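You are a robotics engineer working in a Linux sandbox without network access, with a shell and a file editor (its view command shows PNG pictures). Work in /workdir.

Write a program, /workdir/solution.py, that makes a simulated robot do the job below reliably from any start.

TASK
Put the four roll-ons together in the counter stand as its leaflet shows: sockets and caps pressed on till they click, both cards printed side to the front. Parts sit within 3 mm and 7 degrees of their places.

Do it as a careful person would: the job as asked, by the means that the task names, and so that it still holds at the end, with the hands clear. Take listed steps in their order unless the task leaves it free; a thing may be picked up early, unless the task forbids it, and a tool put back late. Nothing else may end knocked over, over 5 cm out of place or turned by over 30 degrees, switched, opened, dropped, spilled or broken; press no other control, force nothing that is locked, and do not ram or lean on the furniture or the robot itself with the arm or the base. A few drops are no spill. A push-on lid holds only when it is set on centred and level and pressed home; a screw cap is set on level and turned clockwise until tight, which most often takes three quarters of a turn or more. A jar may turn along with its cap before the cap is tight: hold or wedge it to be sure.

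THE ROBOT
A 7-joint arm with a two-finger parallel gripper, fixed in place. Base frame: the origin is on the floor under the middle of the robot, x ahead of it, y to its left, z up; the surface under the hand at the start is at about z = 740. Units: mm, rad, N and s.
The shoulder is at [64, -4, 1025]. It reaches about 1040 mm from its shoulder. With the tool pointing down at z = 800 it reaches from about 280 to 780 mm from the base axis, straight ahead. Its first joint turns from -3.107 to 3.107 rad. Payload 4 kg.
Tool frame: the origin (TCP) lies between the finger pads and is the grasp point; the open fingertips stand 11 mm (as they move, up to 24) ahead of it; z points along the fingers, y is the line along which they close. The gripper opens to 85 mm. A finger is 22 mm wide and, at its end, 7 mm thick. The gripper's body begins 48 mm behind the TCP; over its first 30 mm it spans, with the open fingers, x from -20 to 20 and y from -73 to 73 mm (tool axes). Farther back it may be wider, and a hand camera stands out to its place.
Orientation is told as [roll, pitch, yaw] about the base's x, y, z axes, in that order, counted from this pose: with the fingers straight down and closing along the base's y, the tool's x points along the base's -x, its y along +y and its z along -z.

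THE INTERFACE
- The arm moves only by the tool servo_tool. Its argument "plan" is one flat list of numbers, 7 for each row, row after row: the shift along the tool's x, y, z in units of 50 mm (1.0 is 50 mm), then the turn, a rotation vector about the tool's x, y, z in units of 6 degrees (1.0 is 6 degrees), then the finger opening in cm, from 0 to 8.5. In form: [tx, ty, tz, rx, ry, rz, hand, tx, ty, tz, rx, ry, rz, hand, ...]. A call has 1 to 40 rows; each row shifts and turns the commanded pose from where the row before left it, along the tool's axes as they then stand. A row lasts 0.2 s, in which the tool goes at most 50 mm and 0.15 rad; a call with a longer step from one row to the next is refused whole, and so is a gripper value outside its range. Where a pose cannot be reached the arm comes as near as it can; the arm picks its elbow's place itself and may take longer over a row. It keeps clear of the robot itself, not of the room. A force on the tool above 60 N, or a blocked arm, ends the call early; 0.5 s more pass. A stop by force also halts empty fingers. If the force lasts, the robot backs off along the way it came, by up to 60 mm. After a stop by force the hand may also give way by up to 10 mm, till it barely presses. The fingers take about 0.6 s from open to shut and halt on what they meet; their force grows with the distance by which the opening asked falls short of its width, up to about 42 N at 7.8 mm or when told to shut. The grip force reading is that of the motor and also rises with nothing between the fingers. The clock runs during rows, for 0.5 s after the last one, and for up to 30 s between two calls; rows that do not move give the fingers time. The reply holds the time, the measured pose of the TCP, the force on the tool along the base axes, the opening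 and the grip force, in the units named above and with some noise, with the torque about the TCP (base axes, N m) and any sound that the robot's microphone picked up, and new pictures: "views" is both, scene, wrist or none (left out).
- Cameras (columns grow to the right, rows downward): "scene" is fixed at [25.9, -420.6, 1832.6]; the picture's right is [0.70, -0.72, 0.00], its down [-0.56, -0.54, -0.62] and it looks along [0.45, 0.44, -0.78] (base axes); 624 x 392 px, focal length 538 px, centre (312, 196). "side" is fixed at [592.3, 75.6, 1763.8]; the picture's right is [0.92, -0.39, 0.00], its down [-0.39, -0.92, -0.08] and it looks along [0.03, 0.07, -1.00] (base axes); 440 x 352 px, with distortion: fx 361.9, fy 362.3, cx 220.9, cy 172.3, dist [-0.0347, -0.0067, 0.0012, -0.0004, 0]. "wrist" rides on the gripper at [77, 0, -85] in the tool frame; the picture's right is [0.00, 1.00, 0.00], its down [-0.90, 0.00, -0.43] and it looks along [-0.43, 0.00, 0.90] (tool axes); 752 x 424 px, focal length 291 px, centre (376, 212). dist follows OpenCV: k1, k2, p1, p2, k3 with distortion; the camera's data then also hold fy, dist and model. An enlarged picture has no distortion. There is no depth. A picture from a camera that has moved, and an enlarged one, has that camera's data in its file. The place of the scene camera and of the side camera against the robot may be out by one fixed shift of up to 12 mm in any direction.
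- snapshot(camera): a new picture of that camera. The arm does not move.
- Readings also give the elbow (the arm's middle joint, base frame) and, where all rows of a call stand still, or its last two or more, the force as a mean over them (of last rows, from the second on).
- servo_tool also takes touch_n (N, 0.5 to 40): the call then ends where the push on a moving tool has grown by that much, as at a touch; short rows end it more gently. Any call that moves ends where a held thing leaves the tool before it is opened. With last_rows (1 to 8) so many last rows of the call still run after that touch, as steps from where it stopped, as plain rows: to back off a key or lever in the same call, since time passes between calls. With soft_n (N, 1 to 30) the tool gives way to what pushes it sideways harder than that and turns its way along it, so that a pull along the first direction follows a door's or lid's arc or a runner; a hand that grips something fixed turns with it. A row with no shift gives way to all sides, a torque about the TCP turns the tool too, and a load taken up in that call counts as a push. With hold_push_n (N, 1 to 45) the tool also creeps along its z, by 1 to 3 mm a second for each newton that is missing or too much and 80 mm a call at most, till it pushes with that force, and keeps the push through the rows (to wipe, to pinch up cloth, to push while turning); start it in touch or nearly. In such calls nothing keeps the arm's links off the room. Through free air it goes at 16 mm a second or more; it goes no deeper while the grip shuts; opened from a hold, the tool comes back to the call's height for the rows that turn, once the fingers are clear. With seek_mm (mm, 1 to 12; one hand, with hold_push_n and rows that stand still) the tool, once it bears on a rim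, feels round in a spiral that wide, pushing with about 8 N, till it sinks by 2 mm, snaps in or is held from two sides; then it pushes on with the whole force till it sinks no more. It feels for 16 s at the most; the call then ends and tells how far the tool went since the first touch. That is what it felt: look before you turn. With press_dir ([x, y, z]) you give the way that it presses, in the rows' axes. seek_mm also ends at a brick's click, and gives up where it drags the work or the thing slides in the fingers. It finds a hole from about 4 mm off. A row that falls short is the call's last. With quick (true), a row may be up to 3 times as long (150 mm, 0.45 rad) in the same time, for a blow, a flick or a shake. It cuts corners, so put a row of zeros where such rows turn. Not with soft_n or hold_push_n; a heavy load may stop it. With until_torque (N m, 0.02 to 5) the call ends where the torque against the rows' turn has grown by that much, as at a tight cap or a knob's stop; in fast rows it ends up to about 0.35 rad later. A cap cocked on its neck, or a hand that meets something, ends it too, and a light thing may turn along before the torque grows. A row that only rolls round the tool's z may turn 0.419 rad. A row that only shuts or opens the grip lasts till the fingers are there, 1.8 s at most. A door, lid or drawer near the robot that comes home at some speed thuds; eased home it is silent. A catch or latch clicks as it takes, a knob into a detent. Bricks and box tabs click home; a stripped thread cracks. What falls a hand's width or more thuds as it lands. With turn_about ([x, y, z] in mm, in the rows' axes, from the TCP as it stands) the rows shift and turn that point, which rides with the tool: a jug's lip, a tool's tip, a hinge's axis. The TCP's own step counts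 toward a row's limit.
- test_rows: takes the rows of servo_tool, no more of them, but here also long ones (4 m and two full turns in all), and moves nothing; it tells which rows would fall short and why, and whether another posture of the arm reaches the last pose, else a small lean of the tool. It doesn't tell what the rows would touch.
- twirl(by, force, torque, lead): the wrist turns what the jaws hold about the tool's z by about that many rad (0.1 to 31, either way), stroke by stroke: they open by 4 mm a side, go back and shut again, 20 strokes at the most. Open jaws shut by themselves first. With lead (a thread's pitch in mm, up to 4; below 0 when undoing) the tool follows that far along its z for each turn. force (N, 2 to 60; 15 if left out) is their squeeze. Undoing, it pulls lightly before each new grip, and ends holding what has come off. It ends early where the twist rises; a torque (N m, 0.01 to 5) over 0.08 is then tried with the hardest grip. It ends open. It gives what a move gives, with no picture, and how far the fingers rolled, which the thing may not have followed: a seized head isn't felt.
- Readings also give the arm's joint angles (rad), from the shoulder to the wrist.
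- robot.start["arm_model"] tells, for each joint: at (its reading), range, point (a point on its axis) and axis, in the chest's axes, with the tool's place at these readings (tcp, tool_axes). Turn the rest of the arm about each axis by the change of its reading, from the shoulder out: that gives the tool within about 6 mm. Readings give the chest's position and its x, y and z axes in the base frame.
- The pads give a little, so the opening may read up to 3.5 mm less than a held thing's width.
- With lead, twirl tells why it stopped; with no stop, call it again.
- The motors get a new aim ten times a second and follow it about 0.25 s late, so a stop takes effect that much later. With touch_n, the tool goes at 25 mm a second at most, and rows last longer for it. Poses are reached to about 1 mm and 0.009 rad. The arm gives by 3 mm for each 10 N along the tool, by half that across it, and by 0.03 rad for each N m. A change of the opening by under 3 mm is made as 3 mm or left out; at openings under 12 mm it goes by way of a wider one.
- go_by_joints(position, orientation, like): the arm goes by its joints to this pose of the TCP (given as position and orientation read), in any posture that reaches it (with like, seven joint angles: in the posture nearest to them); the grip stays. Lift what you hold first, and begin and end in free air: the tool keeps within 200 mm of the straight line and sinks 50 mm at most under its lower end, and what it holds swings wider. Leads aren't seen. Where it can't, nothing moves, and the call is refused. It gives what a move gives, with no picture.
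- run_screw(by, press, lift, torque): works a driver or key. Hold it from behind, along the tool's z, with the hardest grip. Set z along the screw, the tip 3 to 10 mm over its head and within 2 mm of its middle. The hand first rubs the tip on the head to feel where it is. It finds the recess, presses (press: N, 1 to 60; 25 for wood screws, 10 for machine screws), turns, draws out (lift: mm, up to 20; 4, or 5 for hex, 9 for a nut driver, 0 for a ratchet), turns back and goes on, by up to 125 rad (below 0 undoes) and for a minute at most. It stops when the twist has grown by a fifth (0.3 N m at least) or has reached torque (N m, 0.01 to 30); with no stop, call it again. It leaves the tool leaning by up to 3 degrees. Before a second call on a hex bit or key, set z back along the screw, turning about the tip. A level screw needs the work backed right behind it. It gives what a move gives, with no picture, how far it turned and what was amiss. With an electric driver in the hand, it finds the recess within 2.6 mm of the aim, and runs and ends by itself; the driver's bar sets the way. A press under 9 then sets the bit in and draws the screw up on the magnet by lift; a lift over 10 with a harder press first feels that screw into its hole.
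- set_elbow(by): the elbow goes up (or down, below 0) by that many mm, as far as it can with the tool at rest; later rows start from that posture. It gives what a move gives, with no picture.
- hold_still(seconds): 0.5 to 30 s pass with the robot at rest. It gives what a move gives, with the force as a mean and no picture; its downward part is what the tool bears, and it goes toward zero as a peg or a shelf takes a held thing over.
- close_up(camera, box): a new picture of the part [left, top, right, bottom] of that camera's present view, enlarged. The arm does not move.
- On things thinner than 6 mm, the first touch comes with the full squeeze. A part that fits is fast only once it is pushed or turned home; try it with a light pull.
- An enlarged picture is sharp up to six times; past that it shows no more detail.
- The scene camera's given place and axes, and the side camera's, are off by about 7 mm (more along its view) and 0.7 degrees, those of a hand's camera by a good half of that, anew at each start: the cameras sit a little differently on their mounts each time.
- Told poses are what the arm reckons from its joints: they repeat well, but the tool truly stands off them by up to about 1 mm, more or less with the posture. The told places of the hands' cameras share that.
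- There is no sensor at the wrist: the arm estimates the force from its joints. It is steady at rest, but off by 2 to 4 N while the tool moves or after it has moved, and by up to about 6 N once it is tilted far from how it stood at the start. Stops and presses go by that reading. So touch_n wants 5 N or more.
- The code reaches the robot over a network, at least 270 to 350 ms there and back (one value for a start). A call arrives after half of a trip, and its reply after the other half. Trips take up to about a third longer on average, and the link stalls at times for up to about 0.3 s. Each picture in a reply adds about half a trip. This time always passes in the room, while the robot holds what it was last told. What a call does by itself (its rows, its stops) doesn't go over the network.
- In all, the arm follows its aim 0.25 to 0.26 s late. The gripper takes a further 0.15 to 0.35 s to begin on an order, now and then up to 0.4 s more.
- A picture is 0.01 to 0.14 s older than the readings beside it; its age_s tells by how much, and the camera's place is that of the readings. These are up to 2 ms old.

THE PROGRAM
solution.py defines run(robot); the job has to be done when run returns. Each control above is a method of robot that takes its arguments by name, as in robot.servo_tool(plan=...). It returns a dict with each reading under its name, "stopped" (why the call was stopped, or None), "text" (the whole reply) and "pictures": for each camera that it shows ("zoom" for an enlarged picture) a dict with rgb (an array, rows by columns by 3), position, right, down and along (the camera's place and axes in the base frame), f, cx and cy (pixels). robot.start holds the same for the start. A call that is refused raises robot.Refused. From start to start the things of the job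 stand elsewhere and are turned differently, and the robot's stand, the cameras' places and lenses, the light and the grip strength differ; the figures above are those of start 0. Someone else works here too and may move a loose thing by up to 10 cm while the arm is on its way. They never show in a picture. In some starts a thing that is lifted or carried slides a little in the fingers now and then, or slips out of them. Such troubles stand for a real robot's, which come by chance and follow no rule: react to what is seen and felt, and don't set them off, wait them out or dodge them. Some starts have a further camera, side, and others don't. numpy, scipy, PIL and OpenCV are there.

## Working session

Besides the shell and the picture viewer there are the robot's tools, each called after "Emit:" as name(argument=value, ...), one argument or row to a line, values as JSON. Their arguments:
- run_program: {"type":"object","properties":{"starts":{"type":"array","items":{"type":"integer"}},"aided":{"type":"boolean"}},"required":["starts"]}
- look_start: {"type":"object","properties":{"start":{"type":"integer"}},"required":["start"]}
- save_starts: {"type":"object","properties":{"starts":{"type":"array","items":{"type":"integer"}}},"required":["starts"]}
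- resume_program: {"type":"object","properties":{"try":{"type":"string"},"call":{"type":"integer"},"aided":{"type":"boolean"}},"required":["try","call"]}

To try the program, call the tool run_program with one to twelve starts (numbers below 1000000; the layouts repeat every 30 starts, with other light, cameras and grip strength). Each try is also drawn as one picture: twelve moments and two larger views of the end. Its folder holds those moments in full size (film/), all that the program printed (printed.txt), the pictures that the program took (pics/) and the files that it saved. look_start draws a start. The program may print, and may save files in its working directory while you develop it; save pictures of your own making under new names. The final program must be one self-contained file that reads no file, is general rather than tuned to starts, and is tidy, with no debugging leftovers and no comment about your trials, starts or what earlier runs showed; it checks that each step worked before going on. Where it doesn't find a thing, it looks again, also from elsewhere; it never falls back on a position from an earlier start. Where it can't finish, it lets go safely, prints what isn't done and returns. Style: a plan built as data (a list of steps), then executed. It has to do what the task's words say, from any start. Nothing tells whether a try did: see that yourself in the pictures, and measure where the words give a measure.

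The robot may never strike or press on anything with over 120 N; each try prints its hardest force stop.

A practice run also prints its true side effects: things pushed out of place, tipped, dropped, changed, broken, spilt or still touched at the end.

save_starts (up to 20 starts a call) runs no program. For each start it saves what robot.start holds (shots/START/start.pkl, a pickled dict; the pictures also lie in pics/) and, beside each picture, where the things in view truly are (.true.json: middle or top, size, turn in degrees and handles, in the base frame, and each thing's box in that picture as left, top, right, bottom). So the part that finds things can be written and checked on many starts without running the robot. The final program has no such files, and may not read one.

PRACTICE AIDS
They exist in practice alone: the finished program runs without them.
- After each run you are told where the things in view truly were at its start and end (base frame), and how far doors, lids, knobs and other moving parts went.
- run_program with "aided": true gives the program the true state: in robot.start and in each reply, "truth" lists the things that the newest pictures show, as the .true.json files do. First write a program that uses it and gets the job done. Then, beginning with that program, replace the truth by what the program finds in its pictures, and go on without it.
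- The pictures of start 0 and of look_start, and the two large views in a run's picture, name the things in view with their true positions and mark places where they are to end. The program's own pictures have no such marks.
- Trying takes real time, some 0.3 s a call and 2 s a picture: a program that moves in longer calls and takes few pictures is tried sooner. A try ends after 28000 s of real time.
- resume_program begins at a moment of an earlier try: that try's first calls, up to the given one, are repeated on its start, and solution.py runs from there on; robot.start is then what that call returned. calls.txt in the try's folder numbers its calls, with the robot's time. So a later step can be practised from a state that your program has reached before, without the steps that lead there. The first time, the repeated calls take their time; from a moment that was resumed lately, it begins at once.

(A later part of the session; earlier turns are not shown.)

Emit:
run_program(
  starts=[2,5,7,10,14,17,21,26],
)

```text
start 2: the program ran to its end; ended at 1924 s after 865 calls; force stops 0; side effects: none; picture: runs/035_start2/film.png
truly, at the start (base frame, mm): wooden counter stand middle [610.0, 39.0, 756.0], turned -88.0 degrees; green well plate middle [374.0, -32.0, 748.0], turned -8.0 degrees; green header card middle [604.0, 379.0, 810.0], turned -1.0 degrees; yellow ticket middle [470.0, 379.0, 768.0], turned -1.0 degrees; brown roll-on bottle middle [529.0, 280.0, 772.0], turned 163.0 degrees; white roller ball middle [434.0, -272.0, 752.0], turned -19.0 degrees; brown roll-on bottle middle [441.0, 90.0, 772.0], turned 139.0 degrees; white roller ball middle [484.0, -115.0, 752.0], turned 169.0 degrees; brown roll-on bottle middle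 [719.0, 123.0, 772.0], turned -96.0 degrees; white roller ball middle [712.0, -13.0, 752.0], turned -136.0 degrees; brown roll-on bottle middle [786.0, 269.0, 772.0], turned -117.0 degrees; white roller ball middle [796.0, -288.0, 752.0], turned -164.0 degrees; white ball socket middle [507.0, 220.0, 750.0], turned -97.0 degrees; orange cap middle [494.0, -250.0, 760.0], turned -99.0 degrees; white ball socket middle [590.0, 233.0, 750.0], turned -95.0 degrees; orange cap middle [571.0, -292.0, 760.0], turned -77.0 degrees
truly, at the end (base frame, mm): wooden counter stand middle [610.0, 39.0, 756.0], turned -88.0 degrees; green well plate middle [610.0, 39.0, 764.0], turned -88.0 degrees; green header card middle [604.0, 372.0, 810.0], turned -1.0 degrees; yellow ticket middle [470.0, 379.0, 768.0], turned -1.0 degrees; brown roll-on bottle middle [613.0, -41.0, 788.0], turned -53.0 degrees; white roller ball middle [612.0, 12.0, 831.0], turned -21.0 degrees; brown roll-on bottle middle [612.0, 12.0, 788.0], turned 141.0 degrees; white roller ball middle [610.0, 67.0, 831.0], turned 172.0 degrees; brown roll-on bottle middle [610.0, 67.0, 788.0], turned -108.0 degrees; white roller ball middle [614.0, -41.0, 831.0], turned -149.0 degrees; brown roll-on bottle middle [608.0, 121.0, 788.0], turned -79.0 degrees; white roller ball middle [608.0, 121.0, 831.0], turned 73.0 degrees; white ball socket middle [608.0, 121.0, 822.0], turned 169.0 degrees; orange cap middle [612.0, 12.0, 828.0], turned -97.0 degrees; white ball socket middle [612.0, 12.0, 822.0], turned -93.0 degrees; orange cap middle [608.0, 121.0, 828.0], turned -78.0 degrees
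bottle 3: injected slip
bottle 1: injected slip
socket 4: no such part can be reached
socket 4: injected slip
ball 2: injected slip
ball 4: injected slip
cap 3: injected slip
cap 4: injected slip
All steps are done.

start 5: the program ran to its end; ended at 2050 s after 854 calls; force stops 0; side effects: pressed on wallx+ with the arm or base; picture: runs/035_start5/film.png
truly, at the start (base frame, mm): wooden counter stand middle [615.0, -30.0, 756.0], turned -90.0 degrees; green well plate middle [367.0, 8.0, 748.0], turned 58.0 degrees; green header card middle [694.0, 273.0, 810.0], turned -10.0 degrees; yellow ticket middle [562.0, 294.0, 768.0], turned -10.0 degrees; brown roll-on bottle middle [454.0, 268.0, 772.0], turned -5.0 degrees; white roller ball middle [719.0, -178.0, 752.0], turned -121.0 degrees; brown roll-on bottle middle [499.0, 11.0, 772.0], turned -156.0 degrees; white roller ball middle [705.0, -131.0, 752.0], turned -62.0 degrees; brown roll-on bottle middle [730.0, 106.0, 772.0], turned -108.0 degrees; white roller ball middle [710.0, -313.0, 752.0], turned 83.0 degrees; brown roll-on bottle middle [734.0, -73.0, 772.0], turned 168.0 degrees; white roller ball middle [521.0, -151.0, 752.0], turned -51.0 degrees; white ball socket middle [518.0, 110.0, 750.0], turned -109.0 degrees; orange cap middle [476.0, -295.0, 760.0], turned -107.0 degrees; white ball socket middle [514.0, 171.0, 750.0], turned -92.0 degrees; orange cap middle [547.0, -315.0, 760.0], turned -93.0 degrees
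truly, at the end (base frame, mm): wooden counter stand middle [615.0, -30.0, 756.0], turned -90.0 degrees; green well plate middle [615.0, -30.0, 764.0], turned 90.0 degrees; green header card middle [694.0, 273.0, 810.0], turned -10.0 degrees; yellow ticket middle [562.0, 294.0, 768.0], turned -10.0 degrees; brown roll-on bottle middle [614.0, -56.0, 788.0], turned -5.0 degrees; white roller ball middle [614.0, -109.0, 831.0], turned 153.0 degrees; brown roll-on bottle middle [615.0, -2.0, 788.0], turned -157.0 degrees; white roller ball middle [614.0, 51.0, 831.0], turned -90.0 degrees; brown roll-on bottle middle [614.0, -110.0, 788.0], turned -92.0 degrees; white roller ball middle [615.0, -2.0, 831.0], turned 47.0 degrees; brown roll-on bottle middle [614.0, 51.0, 788.0], turned -66.0 degrees; white roller ball middle [614.0, -56.0, 831.0], turned -54.0 degrees; white ball socket middle [614.0, -110.0, 822.0], turned -110.0 degrees; orange cap middle [614.0, -56.0, 828.0], turned -107.0 degrees; white ball socket middle [615.0, -2.0, 822.0], turned -97.0 degrees; orange cap middle [614.0, 51.0, 828.0], turned 146.0 degrees
bottle 1: the bottle is not where it was
bottle 1: injected slip
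socket 3: injected slip
ball 3: injected slip
ball 4: the hand did not get where it was sent (stopped in row 25: the arm was blocked (forearm on something outside); the commanded pose is now the measured one)
ball 4: the hand did not get where it was sent (stopped in row 6: the arm was blocked (forearm on something outside); the commanded pose is now the measured one)
ball 4: the hand did not get where it was sent (stopped in row 10: the arm was blocked (forearm on something outside); the commanded pose is now the measured one)
ball 4: the hand did not get where it was sent (stopped in row 12: the arm was blocked (forearm on something outside); the commanded pose is now the measured one)
cap 3: injected slip
cap 4: injected slip
All steps are done.

start 7: the program ran to its end; ended at 1903 s after 840 calls; force stops 0; side effects: none; picture: runs/035_start7/film.png
truly, at the start (base frame, mm): wooden counter stand middle [600.0, 45.0, 756.0], turned -92.0 degrees; green well plate middle [495.0, 70.0, 748.0], turned -90.0 degrees; green header card middle [743.0, 432.0, 810.0], turned -7.0 degrees; yellow ticket middle [609.0, 446.0, 768.0], turned -7.0 degrees; brown roll-on bottle middle [366.0, 242.0, 772.0], turned 108.0 degrees; white roller ball middle [365.0, 45.0, 752.0], turned -56.0 degrees; brown roll-on bottle middle [362.0, 112.0, 772.0], turned -86.0 degrees; white roller ball middle [705.0, 28.0, 752.0], turned -111.0 degrees; brown roll-on bottle middle [934.0, 275.0, 772.0], turned 76.0 degrees; white roller ball middle [583.0, -209.0, 752.0], turned 75.0 degrees; brown roll-on bottle middle [703.0, 102.0, 772.0], turned 67.0 degrees; white roller ball middle [815.0, -296.0, 752.0], turned 174.0 degrees; white ball socket middle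 [471.0, 234.0, 750.0], turned -114.0 degrees; orange cap middle [416.0, -102.0, 760.0], turned -108.0 degrees; white ball socket middle [590.0, 263.0, 750.0], turned -76.0 degrees; orange cap middle [503.0, -226.0, 760.0], turned -77.0 degrees
truly, at the end (base frame, mm): wooden counter stand middle [600.0, 45.0, 756.0], turned -92.0 degrees; green well plate middle [601.0, 44.0, 764.0], turned -92.0 degrees; green header card middle [743.0, 432.0, 810.0], turned -7.0 degrees; yellow ticket middle [609.0, 446.0, 768.0], turned -7.0 degrees; brown roll-on bottle middle [599.0, 16.0, 788.0], turned 107.0 degrees; white roller ball middle [599.0, 16.0, 831.0], turned -63.0 degrees; brown roll-on bottle middle [603.0, 125.0, 788.0], turned -169.0 degrees; white roller ball middle [598.0, -38.0, 831.0], turned -101.0 degrees; brown roll-on bottle middle [598.0, -38.0, 788.0], turned 134.0 degrees; white roller ball middle [602.0, 71.0, 831.0], turned 75.0 degrees; brown roll-on bottle middle [602.0, 71.0, 788.0], turned 51.0 degrees; white roller ball middle [603.0, 125.0, 831.0], turned 66.0 degrees; white ball socket middle [602.0, 71.0, 822.0], turned -115.0 degrees; orange cap middle [599.0, 16.0, 828.0], turned -109.0 degrees; white ball socket middle [598.0, -38.0, 822.0], turned 104.0 degrees; orange cap middle [603.0, 125.0, 828.0], turned -2.0 degrees
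plate: the plate is not where it was
plate: injected slip
bottle 2: injected slip
bottle 3: injected slip
socket 3: injected slip
ball 2: injected slip
ball 4: injected slip
cap 2: injected slip
All steps are done.

start 10: the program ran to its end; ended at 1517 s after 716 calls; force stops 0; side effects: none; picture: runs/035_start10/film.png
truly, at the start (base frame, mm): wooden counter stand middle [608.0, 21.0, 756.0], turned -85.0 degrees; green well plate middle [488.0, 21.0, 748.0], turned -88.0 degrees; green header card middle [616.0, 343.0, 810.0], turned 8.0 degrees; yellow ticket middle [483.0, 323.0, 768.0], turned 8.0 degrees; brown roll-on bottle middle [311.0, 229.0, 772.0], turned -126.0 degrees; white roller ball middle [366.0, -1.0, 752.0], turned -95.0 degrees; brown roll-on bottle middle [792.0, 301.0, 772.0], turned 106.0 degrees; white roller ball middle [390.0, -79.0, 752.0], turned 88.0 degrees; brown roll-on bottle middle [423.0, 248.0, 772.0], turned -65.0 degrees; white roller ball middle [411.0, 98.0, 752.0], turned 99.0 degrees; brown roll-on bottle middle [595.0, 413.0, 772.0], turned 72.0 degrees; white roller ball middle [711.0, 94.0, 752.0], turned -40.0 degrees; white ball socket middle [510.0, 207.0, 750.0], turned -97.0 degrees; orange cap middle [359.0, -154.0, 760.0], turned -111.0 degrees; white ball socket middle [560.0, 248.0, 750.0], turned -96.0 degrees; orange cap middle [471.0, -238.0, 760.0], turned -84.0 degrees
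truly, at the end (base frame, mm): wooden counter stand middle [608.0, 21.0, 756.0], turned -85.0 degrees; green well plate middle [608.0, 21.0, 764.0], turned -85.0 degrees; green header card middle [616.0, 343.0, 810.0], turned 8.0 degrees; yellow ticket middle [483.0, 323.0, 768.0], turned 8.0 degrees; brown roll-on bottle middle [605.0, 47.0, 788.0], turned -117.0 degrees; white roller ball middle [605.0, 48.0, 831.0], turned -90.0 degrees; brown roll-on bottle middle [602.0, 101.0, 788.0], turned -165.0 degrees; white roller ball middle [611.0, -7.0, 831.0], turned 93.0 degrees; brown roll-on bottle middle [611.0, -6.0, 788.0], turned -59.0 degrees; white roller ball middle [616.0, -60.0, 831.0], turned 107.0 degrees; brown roll-on bottle middle [616.0, -60.0, 788.0], turned 77.0 degrees; white roller ball middle [602.0, 101.0, 831.0], turned -138.0 degrees; white ball socket middle [605.0, 47.0, 822.0], turned -92.0 degrees; orange cap middle [616.0, -60.0, 828.0], turned -108.0 degrees; white ball socket middle [616.0, -60.0, 822.0], turned -90.0 degrees; orange cap middle [611.0, -6.0, 828.0], turned -79.0 degrees
plate: injected slip
bottle 3: injected slip
bottle 1: injected slip
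socket 1: injected slip
ball 4: injected slip
cap 2: injected slip
All steps are done.

start 14: the program ran to its end; ended at 1971 s after 884 calls; force stops 0; side effects: none; picture: runs/035_start14/film.png
truly, at the start (base frame, mm): wooden counter stand middle [673.0, 104.0, 756.0], turned -85.0 degrees; green well plate middle [420.0, 20.0, 748.0], turned -107.0 degrees; green header card middle [762.0, 459.0, 810.0], turned 6.0 degrees; yellow ticket middle [628.0, 443.0, 768.0], turned 6.0 degrees; brown roll-on bottle middle [640.0, 378.0, 772.0], turned 66.0 degrees; white roller ball middle [549.0, 32.0, 752.0], turned 48.0 degrees; brown roll-on bottle middle [406.0, 186.0, 772.0], turned 78.0 degrees; white roller ball middle [543.0, 127.0, 752.0], turned -18.0 degrees; brown roll-on bottle middle [490.0, 349.0, 772.0], turned 9.0 degrees; white roller ball middle [554.0, -237.0, 752.0], turned -91.0 degrees; brown roll-on bottle middle [851.0, 340.0, 772.0], turned -58.0 degrees; white roller ball middle [791.0, 123.0, 752.0], turned 165.0 degrees; white ball socket middle [481.0, 233.0, 750.0], turned -89.0 degrees; orange cap middle [541.0, -127.0, 760.0], turned -100.0 degrees; white ball socket middle [575.0, 281.0, 750.0], turned -87.0 degrees; orange cap middle [624.0, -156.0, 760.0], turned -77.0 degrees
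truly, at the end (base frame, mm): wooden counter stand middle [673.0, 104.0, 756.0], turned -85.0 degrees; green well plate middle [674.0, 105.0, 764.0], turned -85.0 degrees; green header card middle [762.0, 459.0, 810.0], turned 6.0 degrees; yellow ticket middle [628.0, 443.0, 768.0], turned 6.0 degrees; brown roll-on bottle middle [672.0, 131.0, 788.0], turned 71.0 degrees; white roller ball middle [672.0, 132.0, 831.0], turned 54.0 degrees; brown roll-on bottle middle [677.0, 77.0, 788.0], turned 83.0 degrees; white roller ball middle [677.0, 77.0, 831.0], turned -11.0 degrees; brown roll-on bottle middle [668.0, 185.0, 788.0], turned 80.0 degrees; white roller ball middle [682.0, 25.0, 831.0], turned -27.0 degrees; brown roll-on bottle middle [681.0, 25.0, 788.0], turned -98.0 degrees; white roller ball middle [668.0, 185.0, 831.0], turned -153.0 degrees; white ball socket middle [681.0, 25.0, 822.0], turned -86.0 degrees; orange cap middle [677.0, 77.0, 828.0], turned -95.0 degrees; white ball socket middle [677.0, 77.0, 822.0], turned -82.0 degrees; orange cap middle [672.0, 131.0, 829.0], turned -72.0 degrees
bottle 2: injected slip
bottle 1: injected slip
socket 1: injected slip
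socket 4: injected slip
socket 4: the socket is not where it was
ball 1: injected slip
cap 3: injected slip
cap 1: injected slip
All steps are done.

start 17: the program ran to its end; ended at 1783 s after 761 calls; force stops 0; side effects: none; picture: runs/035_start17/film.png
truly, at the start (base frame, mm): wooden counter stand middle [601.0, 151.0, 756.0], turned -88.0 degrees; green well plate middle [409.0, 418.0, 748.0], turned 0.0 degrees; green header card middle [650.0, 510.0, 810.0], turned -2.0 degrees; yellow ticket middle [516.0, 511.0, 768.0], turned -2.0 degrees; brown roll-on bottle middle [410.0, 202.0, 772.0], turned 22.0 degrees; white roller ball middle [508.0, 152.0, 752.0], turned -108.0 degrees; brown roll-on bottle middle [355.0, 513.0, 772.0], turned 100.0 degrees; white roller ball middle [711.0, 183.0, 752.0], turned -23.0 degrees; brown roll-on bottle middle [694.0, 410.0, 772.0], turned 90.0 degrees; white roller ball middle [700.0, -151.0, 752.0], turned 3.0 degrees; brown roll-on bottle middle [721.0, 84.0, 772.0], turned 147.0 degrees; white roller ball middle [893.0, -117.0, 752.0], turned 119.0 degrees; white ball socket middle [448.0, 271.0, 750.0], turned -135.0 degrees; orange cap middle [429.0, -3.0, 760.0], turned -76.0 degrees; white ball socket middle [460.0, 348.0, 750.0], turned -104.0 degrees; orange cap middle [485.0, -117.0, 760.0], turned -69.0 degrees
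truly, at the end (base frame, mm): wooden counter stand middle [601.0, 151.0, 756.0], turned -88.0 degrees; green well plate middle [602.0, 151.0, 764.0], turned -88.0 degrees; green header card middle [650.0, 510.0, 810.0], turned -2.0 degrees; yellow ticket middle [516.0, 511.0, 768.0], turned -2.0 degrees; brown roll-on bottle middle [600.0, 178.0, 788.0], turned 25.0 degrees; white roller ball middle [600.0, 178.0, 831.0], turned -96.0 degrees; brown roll-on bottle middle [602.0, 124.0, 788.0], turned 57.0 degrees; white roller ball middle [675.0, 194.0, 752.0], turned -12.0 degrees; brown roll-on bottle middle [605.0, 70.0, 788.0], turned 39.0 degrees; white roller ball middle [602.0, 124.0, 831.0], turned 31.0 degrees; brown roll-on bottle middle [598.0, 232.0, 788.0], turned 119.0 degrees; white roller ball middle [598.0, 232.0, 831.0], turned 151.0 degrees; white ball socket middle [598.0, 232.0, 822.0], turned -151.0 degrees; orange cap middle [429.0, -3.0, 760.0], turned -76.0 degrees; white ball socket middle [600.0, 178.0, 822.0], turned -101.0 degrees; orange cap middle [485.0, -117.0, 760.0], turned -69.0 degrees
bottle 3: injected slip
socket 3: injected slip
socket 3: the socket is not where it was
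socket 4: injected slip
ball 3: injected slip
ball 1: injected slip
ball 4: no such part can be reached
ball 4: no such part can be reached
ball 4: no such part can be reached
ball 4: no such part can be reached
ball 4: no such part can be reached
ball 4: no such part can be reached
Not done: ball 4, cap 2, cap 3, cap 1, cap 4, header card, ticket

start 21: the program ran to its end; ended at 1858 s after 643 calls; force stops 0; side effects: none; picture: runs/035_start21/film.png
truly, at the start (base frame, mm): wooden counter stand middle [611.0, 171.0, 756.0], turned 89.0 degrees; green well plate middle [481.0, 180.0, 748.0], turned -88.0 degrees; green header card middle [609.0, 528.0, 810.0], turned -4.0 degrees; yellow ticket middle [475.0, 534.0, 768.0], turned -4.0 degrees; brown roll-on bottle middle [386.0, 256.0, 772.0], turned -25.0 degrees; white roller ball middle [540.0, 146.0, 752.0], turned 79.0 degrees; brown roll-on bottle middle [638.0, 455.0, 772.0], turned -56.0 degrees; white roller ball middle [752.0, 57.0, 752.0], turned -169.0 degrees; brown roll-on bottle middle [776.0, 496.0, 772.0], turned 31.0 degrees; white roller ball middle [698.0, -113.0, 752.0], turned 85.0 degrees; brown roll-on bottle middle [710.0, 110.0, 772.0], turned -75.0 degrees; white roller ball middle [825.0, -85.0, 752.0], turned -5.0 degrees; white ball socket middle [412.0, 328.0, 750.0], turned -85.0 degrees; orange cap middle [357.0, 8.0, 760.0], turned -93.0 degrees; white ball socket middle [508.0, 367.0, 750.0], turned -67.0 degrees; orange cap middle [579.0, -128.0, 760.0], turned 163.0 degrees
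truly, at the end (base frame, mm): wooden counter stand middle [611.0, 171.0, 756.0], turned 89.0 degrees; green well plate middle [611.0, 172.0, 764.0], turned -92.0 degrees; green header card middle [609.0, 528.0, 810.0], turned -4.0 degrees; yellow ticket middle [475.0, 534.0, 768.0], turned -4.0 degrees; brown roll-on bottle middle [562.0, 156.0, 804.0], turned -72.0 degrees; white roller ball middle [540.0, 146.0, 752.0], turned 79.0 degrees; brown roll-on bottle middle [611.0, 199.0, 788.0], turned -27.0 degrees; white roller ball middle [752.0, 57.0, 752.0], turned -169.0 degrees; brown roll-on bottle middle [609.0, 92.0, 788.0], turned 44.0 degrees; white roller ball middle [698.0, -113.0, 752.0], turned 85.0 degrees; brown roll-on bottle middle [611.0, 145.0, 788.0], turned -77.0 degrees; white roller ball middle [825.0, -85.0, 752.0], turned -5.0 degrees; white ball socket middle [412.0, 328.0, 750.0], turned -85.0 degrees; orange cap middle [357.0, 8.0, 760.0], turned -93.0 degrees; white ball socket middle [508.0, 367.0, 750.0], turned -67.0 degrees; orange cap middle [579.0, -128.0, 760.0], turned 163.0 degrees
bottle 2: injected slip
bottle 4: no such part can be reached
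bottle 4: no such part can be reached
bottle 4: no such part can be reached
bottle 4: no such part can be reached
bottle 4: no such part can be reached
bottle 4: no such part can be reached
Not done: bottle 4, socket 2, socket 3, socket 1, socket 4, ball 2, ball 3, ball 1, ball 4, cap 2, cap 3, cap 1, cap 4, header card, ticket

start 26: the program ran to its end; ended at 1729 s after 783 calls; force stops 0; side effects: none; picture: runs/035_start26/film.png
truly, at the start (base frame, mm): wooden counter stand middle [626.0, 67.0, 756.0], turned -88.0 degrees; green well plate middle [414.0, 114.0, 748.0], turned -173.0 degrees; green header card middle [634.0, 435.0, 810.0], turned 3.0 degrees; yellow ticket middle [500.0, 425.0, 768.0], turned 3.0 degrees; brown roll-on bottle middle [729.0, 151.0, 772.0], turned 165.0 degrees; white roller ball middle [335.0, -47.0, 752.0], turned -6.0 degrees; brown roll-on bottle middle [376.0, 226.0, 772.0], turned -42.0 degrees; white roller ball middle [739.0, -196.0, 752.0], turned -104.0 degrees; brown roll-on bottle middle [538.0, 337.0, 772.0], turned -100.0 degrees; white roller ball middle [731.0, 85.0, 752.0], turned -144.0 degrees; brown roll-on bottle middle [746.0, 335.0, 772.0], turned 113.0 degrees; white roller ball middle [793.0, -185.0, 752.0], turned -180.0 degrees; white ball socket middle [455.0, 289.0, 750.0], turned -91.0 degrees; orange cap middle [460.0, -227.0, 760.0], turned -97.0 degrees; white ball socket middle [613.0, 313.0, 750.0], turned -87.0 degrees; orange cap middle [446.0, -58.0, 760.0], turned 157.0 degrees
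truly, at the end (base frame, mm): wooden counter stand middle [626.0, 67.0, 756.0], turned -88.0 degrees; green well plate middle [626.0, 68.0, 764.0], turned -88.0 degrees; green header card middle [634.0, 435.0, 810.0], turned 3.0 degrees; yellow ticket middle [500.0, 425.0, 768.0], turned 3.0 degrees; brown roll-on bottle middle [630.0, -13.0, 788.0], turned 152.0 degrees; white roller ball middle [626.0, 95.0, 831.0], turned -3.0 degrees; brown roll-on bottle middle [623.0, 148.0, 788.0], turned 48.0 degrees; white roller ball middle [628.0, 41.0, 831.0], turned -102.0 degrees; brown roll-on bottle middle [628.0, 41.0, 788.0], turned -97.0 degrees; white roller ball middle [624.0, 148.0, 831.0], turned -138.0 degrees; brown roll-on bottle middle [626.0, 95.0, 788.0], turned 40.0 degrees; white roller ball middle [630.0, -13.0, 831.0], turned -112.0 degrees; white ball socket middle [623.0, 148.0, 822.0], turned 32.0 degrees; orange cap middle [628.0, 41.0, 828.0], turned -95.0 degrees; white ball socket middle [628.0, 41.0, 822.0], turned -83.0 degrees; orange cap middle [626.0, 95.0, 828.0], turned 161.0 degrees
bottle 3: injected slip
bottle 1: injected slip
socket 2: the socket is not in the fingers
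socket 4: injected slip
ball 1: injected slip
cap 2: injected slip
cap 1: injected slip
All steps are done.
```

```bash
cd /workdir; ls; ls dev dev/src; wc dev/src/*; cat dev/mk.sh
```

```text
dev
mont.py
pics
runs
shots
solution.py
start0
v
dev:
ba.py
c1.py
c2.py
cal0.pk
cal31.pk
cal32.pk
cal33.pk
cal34.pk
cal35.pk
cal36.pk
cal37.pk
cal38.pk
cal39.pk
core.py
dbg.py
digest.py
dump.py
e1.py
e10.py
e11.py
e12.py
e2.py
e3.py
e4.py
e5.py
e6.py
e7.py
e8.py
e9.py
ed.py
jl.py
joint.py
k005.npy
lint.py
m1.pk
m1.py
m2.py
mk.sh
prep.py
show.py
slip.py
src
src_017
src_030
t0.py
t1.py
t10.py
t11.py
t12.py
t13.py
t14.py
t15.py
t16.py
t17.py
t18.py
t19.py
t2.py
t20.py
t21.py
t22.py
t23.py
t24.py
t25.py
t26.py
t27.py
t28.py
t29.py
t3.py
t30.py
t31.py
t32.py
t33.py
t34.py
t35.py
t4.py
t40.py
t41.py
t42.py
t5.py
t6.py
t7.py
t8.py
t9.py
tomo.py
util.py
x1.py
x2.py
x3.py
xl.py
xlib.py

dev/src:
10_geometry.py
20_shapes.py
30_vision.py
40_calibrate.py
50_detect.py
60_arm.py
65_plan.py
70_job.py
  200  1002  7533 dev/src/10_geometry.py
  189  1184  8890 dev/src/20_shapes.py
  211  1207  9510 dev/src/30_vision.py
   23   204  1386 dev/src/40_calibrate.py
  333  2317 18686 dev/src/50_detect.py
  141   888  7128 dev/src/60_arm.py
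  125  1063  6966 dev/src/65_plan.py
  495  2945 26396 dev/src/70_job.py
 1717 10810 86495 total
#!/bin/bash
cd /workdir/dev; (for f in src/*.py "$@"; do cat $f; echo; echo; done) > ../solution.py
```

```bash
cd /workdir; cat dev/src/60_arm* dev/src/65_plan*
```

```text
# ---------------------------------------------------------------- the arm

SHOULDER = np.array([60.0, 0, 1025])
UPPER_ARM, FOREARM, HAND = 420.8, 314.4, 309.5
DOWN = frame(turn=np.pi * Y)


def tool_frame(position, spin, lean=(0, 0)):
    """The tool spun about the vertical, then leant so that the fingers point along lean."""
    return frame(position, (lean[1], -lean[0], 0)) @ frame(turn=spin * Z) @ DOWN


def bearing(point):
    return np.arctan2(point[1] - SHOULDER[1], point[0] - SHOULDER[0])


def attitude(T, roll=0.0):
    """Position, spin and lean of a tool frame, with the spin nearest to that roll of the wrist."""
    lean = np.arccos(np.clip(-T[2, 2], -1, 1)) * unit(T[:2, 2])
    spin = heading(frame(turn=(-lean[1], lean[0], 0)) @ T @ DOWN)
    near = bearing(T[:3, 3]) + roll - np.pi
    return np.array([*T[:3, 3], near + wrap(spin - near), *lean])


def reachable(T, margin=1.0):
    """Whether the arm, elbow up, has this pose well away from its limits and singular postures."""
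    wrist = T[:3, 3] - HAND * T[:3, 2] - SHOULDER
    span = length(wrist)
    if not 243 + 22 * margin < span < 734 - 10 * margin:
        return False
    upper, fore = (np.arcsin(wrist[2] / span) + way * np.arccos((a ** 2 + span ** 2 - b ** 2) / (2 * a * span))
                   for way, a, b in ((1, UPPER_ARM, FOREARM), (-1, FOREARM, UPPER_ARM)))
    out = unit(wrist * [1, 1, 0])
    x, y, z = (np.cos(fore) * out + np.sin(fore) * Z) @ T[:3, :3]
    bend = (np.sin(fore) * out - np.cos(fore) * Z) @ T[:3, 2] + 0.6 * abs(np.cross(Z, out) @ T[:3, 2])
    roll = max(abs(np.arctan2(y, x)), abs(attitude(T)[3] - bearing(T[:3, 3]) + np.pi))
    return np.cos(upper) > 0.1 * margin and bend > 0.22 * margin and np.arccos(z) < 2.04 - 0.1 * margin and roll < 3.1 - 0.3 * margin


def between(start, goals, step, roll=0.0):
    """Tool frames through the goals, at most step mm and 0.13 rad apart."""
    start, poses = attitude(start, roll), []
    for end in map(attitude, goals):
        count = int(np.ceil(max(length((end - start)[:3]) / step, length((end - start)[3:]) / 0.13, 1e-6)))
        poses += [tool_frame(at[:3], at[3], at[4:]) for at in np.linspace(start, end, count + 1)[1:]]
        start = end
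    return poses


class Arm:
    """Moves the tool between frames and keeps the newest readings.

    Rows count from the commanded pose, which is never told: aim is the estimate of it.
    """

    def __init__(self, robot):
        self.robot, self.camera, self.heard = robot, Camera(), []
        self.take(robot.start)
        self.aim, self.opening = self.pose, min(85.0, self.width)

    def take(self, reply):
        turn = Rotation.from_euler('xyz', reply['orientation']).as_matrix()
        self.pose = frame(reply['position'], turn) @ DOWN
        self.width, self.joints, self.elbow = reply['width'], reply['joint angles'], np.array(reply['elbow'])
        self.roll = self.joints[6]
        self.heard += [reply['heard']] if reply.get('heard') else []
        self.stopped = reply['stopped']

    def send(self, poses, rest, **options):
        """Runs through the poses and rests; tells whether the tool stands at the last one."""
        poses = [self.aim] + poses
        poses += poses[-1:] * rest
        for first in range(0, len(poses) - 1, 40):
            rows = [inverse(a) @ b for a, b in zip(poses[first:first + 40], poses[first + 1:])]
            plan = [[*row[:3, 3] / 50, *turn_of(row) / np.radians(6), self.opening / 10] for row in rows]
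            self.take(self.robot.servo_tool(plan=np.ravel(plan).tolist(), **options))
            error = inverse(poses[first + len(rows)]) @ self.pose
            if self.stopped or length(error[:3, 3]) > 10:
                break
        error = inverse(poses[-1]) @ self.pose
        turned, there = length(turn_of(error)) < 0.02, length(error[:3, 3]) < 2
        if turned and there and not self.stopped:
            self.aim = poses[-1] @ frame(0.25 * error[:3, 3], 0.25 * turn_of(error))
            return True
        self.aim = frame(self.pose[:3, 3], (poses[-1] if turned else self.pose)[:3, :3])
        return False

    def move(self, *goals, step=40, rest=2, **options):
        """Goes through the goals, making up once for falling short; tells whether it got there without a stop."""
        poses = between(self.aim, goals, step, self.roll)
        if self.send(poses, rest, **options):
            return True
        if self.stopped and not (self.opening and 'left the tool' in self.stopped):
            return False
        reached = np.argmin([length((pose - self.pose)[:3, 3]) + 100 * length(turn_of(inverse(pose) @ self.pose)) for pose in poses])
        return self.send(between(self.aim, poses[reached + 1:] or poses[-1:], step, self.roll), rest, **options)

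    def open_to(self, opening):
        self.opening, aim = float(np.clip(opening, 0, 85)), self.aim
        self.send([], 1)
        self.aim = aim

    def raise_elbow(self):
        """Brings the elbow back on top where it has drifted to a side."""
        if abs((self.elbow - SHOULDER) @ np.cross(Z, direction(bearing(apply(self.pose, -HAND * Z))))) > 50:
            self.take(self.robot.set_elbow(by=400))
            self.aim = self.pose

    def unwind(self):
        """Takes the plain posture for the present pose, if the joints are wound against each other."""
        if max(abs(self.joints[2]), abs(self.joints[4])) > 0.9:
            turn = Rotation.from_matrix((self.pose @ DOWN)[:3, :3]).as_euler('xyz')
            self.take(self.robot.go_by_joints(position=self.pose[:3, 3].tolist(), orientation=turn.tolist(),
                                              like=[0, 0.3, 0, 1.6, 0, 0.8, 0]))
            self.aim = self.pose

    def clicked(self):
        return any(word in sound for sound in self.heard for word in ('snap', 'click'))

    def press(self, forces):
        """Presses down with each force in turn until it clicks, then backs off.

        The arm creeps outward under load, so the push is aimed a little inward.
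        """
        way = unit(-Z - 0.25 * direction(bearing(self.pose[:3, 3])))
        for force in forces:
            if not self.clicked():
                self.send([], 4, hold_push_n=force, press_dir=(way @ self.aim[:3, :3]).tolist())
                note('press', force, self.heard)
        self.move(shifted(self.aim, -35 * way), step=12)

    def view(self, around=None, radius=0):
        """A picture from the hand; with a point, an enlarged one of what lies within radius of it."""
        if around is None:
            return View(self.robot.snapshot(camera='wrist')['pictures']['wrist'], self.camera, self.width)
        x, y, z = apply(inverse(self.pose @ CAMERA_IN_TOOL @ self.camera.mount), around)
        size = np.array([752, 424])
        half = size / 2 * np.clip(291 * radius / max(z, 1) / 212, 1 / 6, 1)
        middle = np.clip(size / 2 + 291 * np.array([x, y]) / max(z, 1), half, size - half)
        box = np.round([*middle - half, *middle + half]).astype(int).tolist()
        return View(self.robot.close_up(camera='wrist', box=box)['pictures']['zoom'], self.camera, self.width)
# ---------------------------------------------------------------- the plan

# width: between the pads; pinch: height of the grip on the part; lowest: height of the fingertips.
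Hold = namedtuple('Hold', 'width pinch lowest')

# holds: the best first; depth: how far it goes into its seat; slack: how far above home it may seem to rest;
# press: the forces tried in turn until it clicks; lean: its tilt to the front as it goes in.
Handling = namedtuple('Handling', 'holds depth slack press lean', defaults=((), 0.0))
HANDLING = {
    PLATE: Handling([Hold(16, 11, 3.5)], depth=12, slack=4.5),
    BOTTLE: Handling([Hold(37, 38, 22), Hold(30, 60, 53.5)], depth=16, slack=7),
    SOCKET: Handling([Hold(30.5, 14, 7)], depth=8, slack=5, press=(26, 33, 40)),
    BALL: Handling([Hold(25, 12.5, 6.5)], depth=14, slack=11),
    CAP: Handling([Hold(36.5, 24, 9)], depth=28, slack=6, press=(20, 28, 36)),
    HEADER: Handling([Hold(3, 113, 99)], depth=16, slack=13),
    TICKET: Handling([Hold(3, 35, 30)], depth=10, slack=5.5, lean=0.17),
}

# The part goes to the place 'at' in the frame of the part named by 'on'.
Step = namedtuple('Step', 'name shape on at')


def make_plan():
    """The leaflet's steps in their order; each row is filled from its middle outward.

    The header card tips easily, so its step comes again at the end as a check.
    """
    wells = (1, 2, 0, 3)
    plan = [Step('plate', PLATE, 'stand', (0, 0, STAND.deck))]
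    plan += [Step(f'bottle {n + 1}', BOTTLE, 'plate', (PLATE.wells[n], 0, 0)) for n in wells]
    plan += [Step(f'socket {n + 1}', SOCKET, f'bottle {n + 1}', (0, 0, 56)) for n in wells]
    plan += [Step(f'ball {n + 1}', BALL, f'socket {n + 1}', (0, 0, 6.5)) for n in wells]
    plan += [Step(f'cap {n + 1}', CAP, f'ball {n + 1}', (0, 0, -10.5)) for n in wells]
    header = Step('header card', HEADER, 'stand', (0, 45, STAND.deck))
    return plan + [header, Step('ticket', TICKET, 'stand', (0, -46, STAND.deck)), header]


# ---------------------------------------------------------------- grips and routes

class Grip(namedtuple('Grip', 'cost pose width opening rise tip')):
    """A way to hold a part.

    pose: the tool in the part's frame; opening: of the fingers as they come; rise: how far
    they back off to be clear of it; tip: by how much a card is tipped about its foot as they shut.
    """

    def on(self, thing):
        return thing.pose @ frame(turn=self.tip * X) @ self.pose


def pinching(width, height, spin, pitch, aside, inside):
    """The tool with its fingertips that far past a point on the part's axis."""
    return tool_frame(height * Z, spin) @ frame(turn=pitch * Y) @ frame((aside, 0, inside - fingertip(width)))


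def turns(shape):
    """The turns about its own z that leave a part looking the same."""
    return np.radians(np.arange(0, 360, 15) if shape.turned else (0, 180) if shape is PLATE else (0,))


@lru_cache(None)
def mounting_grips(shape):
    """The grips that leave a part's foot free for its seat. The plate is taken by the web between two wells."""
    spins = (0, np.pi) if shape.flat else turns(shape) + np.pi / 2 * (shape is PLATE)
    pitches = degrees(60, 15)[4:] if shape.flat else degrees(75, 5) if shape.turned else degrees(15, 15)
    grips = []
    for (rank, hold), spin, pitch in itertools.product(enumerate(HANDLING[shape].holds), spins, pitches):
        aside = 7 * np.sin(pitch)
        inside = (hold.pinch - hold.lowest - (11 - abs(aside)) * abs(np.sin(pitch))) / np.cos(pitch)
        pose = pinching(hold.width, hold.pinch, spin, pitch, aside + 25 * (shape is HEADER and pitch == 0), inside)
        if inside > 2 and Thing(shape, np.eye(4)).distance(apply(pose, HAND_BODY)).min() > 5:
            for tip in degrees(21 * shape.flat, 3):
                opening = hold.width + (28 if shape is PLATE else 11 if tip else 16) + 2 * shape.height * abs(np.sin(tip))
                cost = min((pitch / 0.26) ** 2, abs(pitch) / 0.13) + (tip / 0.1) ** 2 + 6 * rank
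                grips.append(Grip(cost, pose, hold.width, round(opening), max(shape.height - hold.lowest + 12, 32), tip))
    return [grip for grip in grips if grip.opening < 80]


def turning_grips(thing):
    """The grips across a round part that lies or stands on its head."""
    width, height = HANDLING[thing.shape].holds[0].width, thing.shape.height
    for spin, pitch in itertools.product(turns(thing.shape), degrees(180, 7.5)):
        _, slope, down = (thing.pose @ pinching(width, 0, spin, pitch, 0, 0))[2, :3]
        if down < -0.45 and abs(slope) < 0.6:
            for share, inside in itertools.product((0.4, 0.55, 0.7), (3, 7)):
                yield Grip(40 * slope ** 2 + 10 * abs(share - 0.55) + (7 - inside) / 2,
                           pinching(width, share * height, spin, pitch, 0, inside), width, round(width + 16), 50, 0)


def way_in(shape):
    """A part's poses in its seat's frame from just above it to home, each with the force that counts as a touch.

    The header card has hardly any play: one corner goes in first, slides to the slot's end, and the other follows.
    """
    depth = HANDLING[shape].depth
    if shape is not HEADER:
        return [(frame((depth + 5) * Z), 15), (frame(-4 * Z), 6)]
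    corner = [(7, depth + 6, 0.09, 15), (7, 6, 0.09, 6), (-3, 6, 0.09, 15), (-3, 6, 0, 15), (0, -4, 0, 6)]
    return [(frame((x - shape.half, 0, z), -skew * Y) @ frame(shape.half * X), force) for x, z, skew, force in corner]


def above(tool, by):
    """The tool moved as nearly upward as the faces of its pads allow."""
    return shifted(tool, by * unit(Z - tool[2, 1] * tool[:3, 1]))


def routes(start, goal):
    """Ways from start to goal as (effort, poses): higher or lower, and more or less round about at either end."""
    asides = [(far / 90, far * way) for far in (80, 170) for way in direction(degrees(180, 45)[1:])]
    detours = [(0, 0 * X, 0 * X)] + [(e, a * first, a * last) for e, a in asides for first, last in ((1, 0), (0, 1), (1, 1))]
    for rise, (effort, first, last) in itertools.product((0, 25, 50, 90, 140, 200), detours):
        z = max(start[2, 3], goal[2, 3]) + rise
        a, b = (above(pose, z - pose[2, 3]) for pose in (start, goal))
        yield rise / 50 + effort, [pose for pose in (a, shifted(a, first), shifted(b, last), b) if reachable(pose)] + [goal]


def vantages(target):
    """Poses of the tool from which its camera looks at a point, as (the camera's place, pose)."""
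    out = direction(bearing(target))
    for height, back, aside in itertools.product((230, 330), (0, 120, -90, 230), (-150, 150, 0, -75, 75)):
        eye = target - back * out + aside * np.cross(Z, out) + height * Z
        tools = [tool_frame((0, 0, 0), bearing(target) - np.pi, (lean + np.arctan2(back, height)) * out)
                 for lean in (0.36, 0.2, 0.05)]
        poses = [shifted(tool, eye - apply(tool, CAMERA_IN_TOOL[:3, 3])) for tool in tools]
        yield from [(eye, pose) for pose in poses if reachable(pose)][:1]
```

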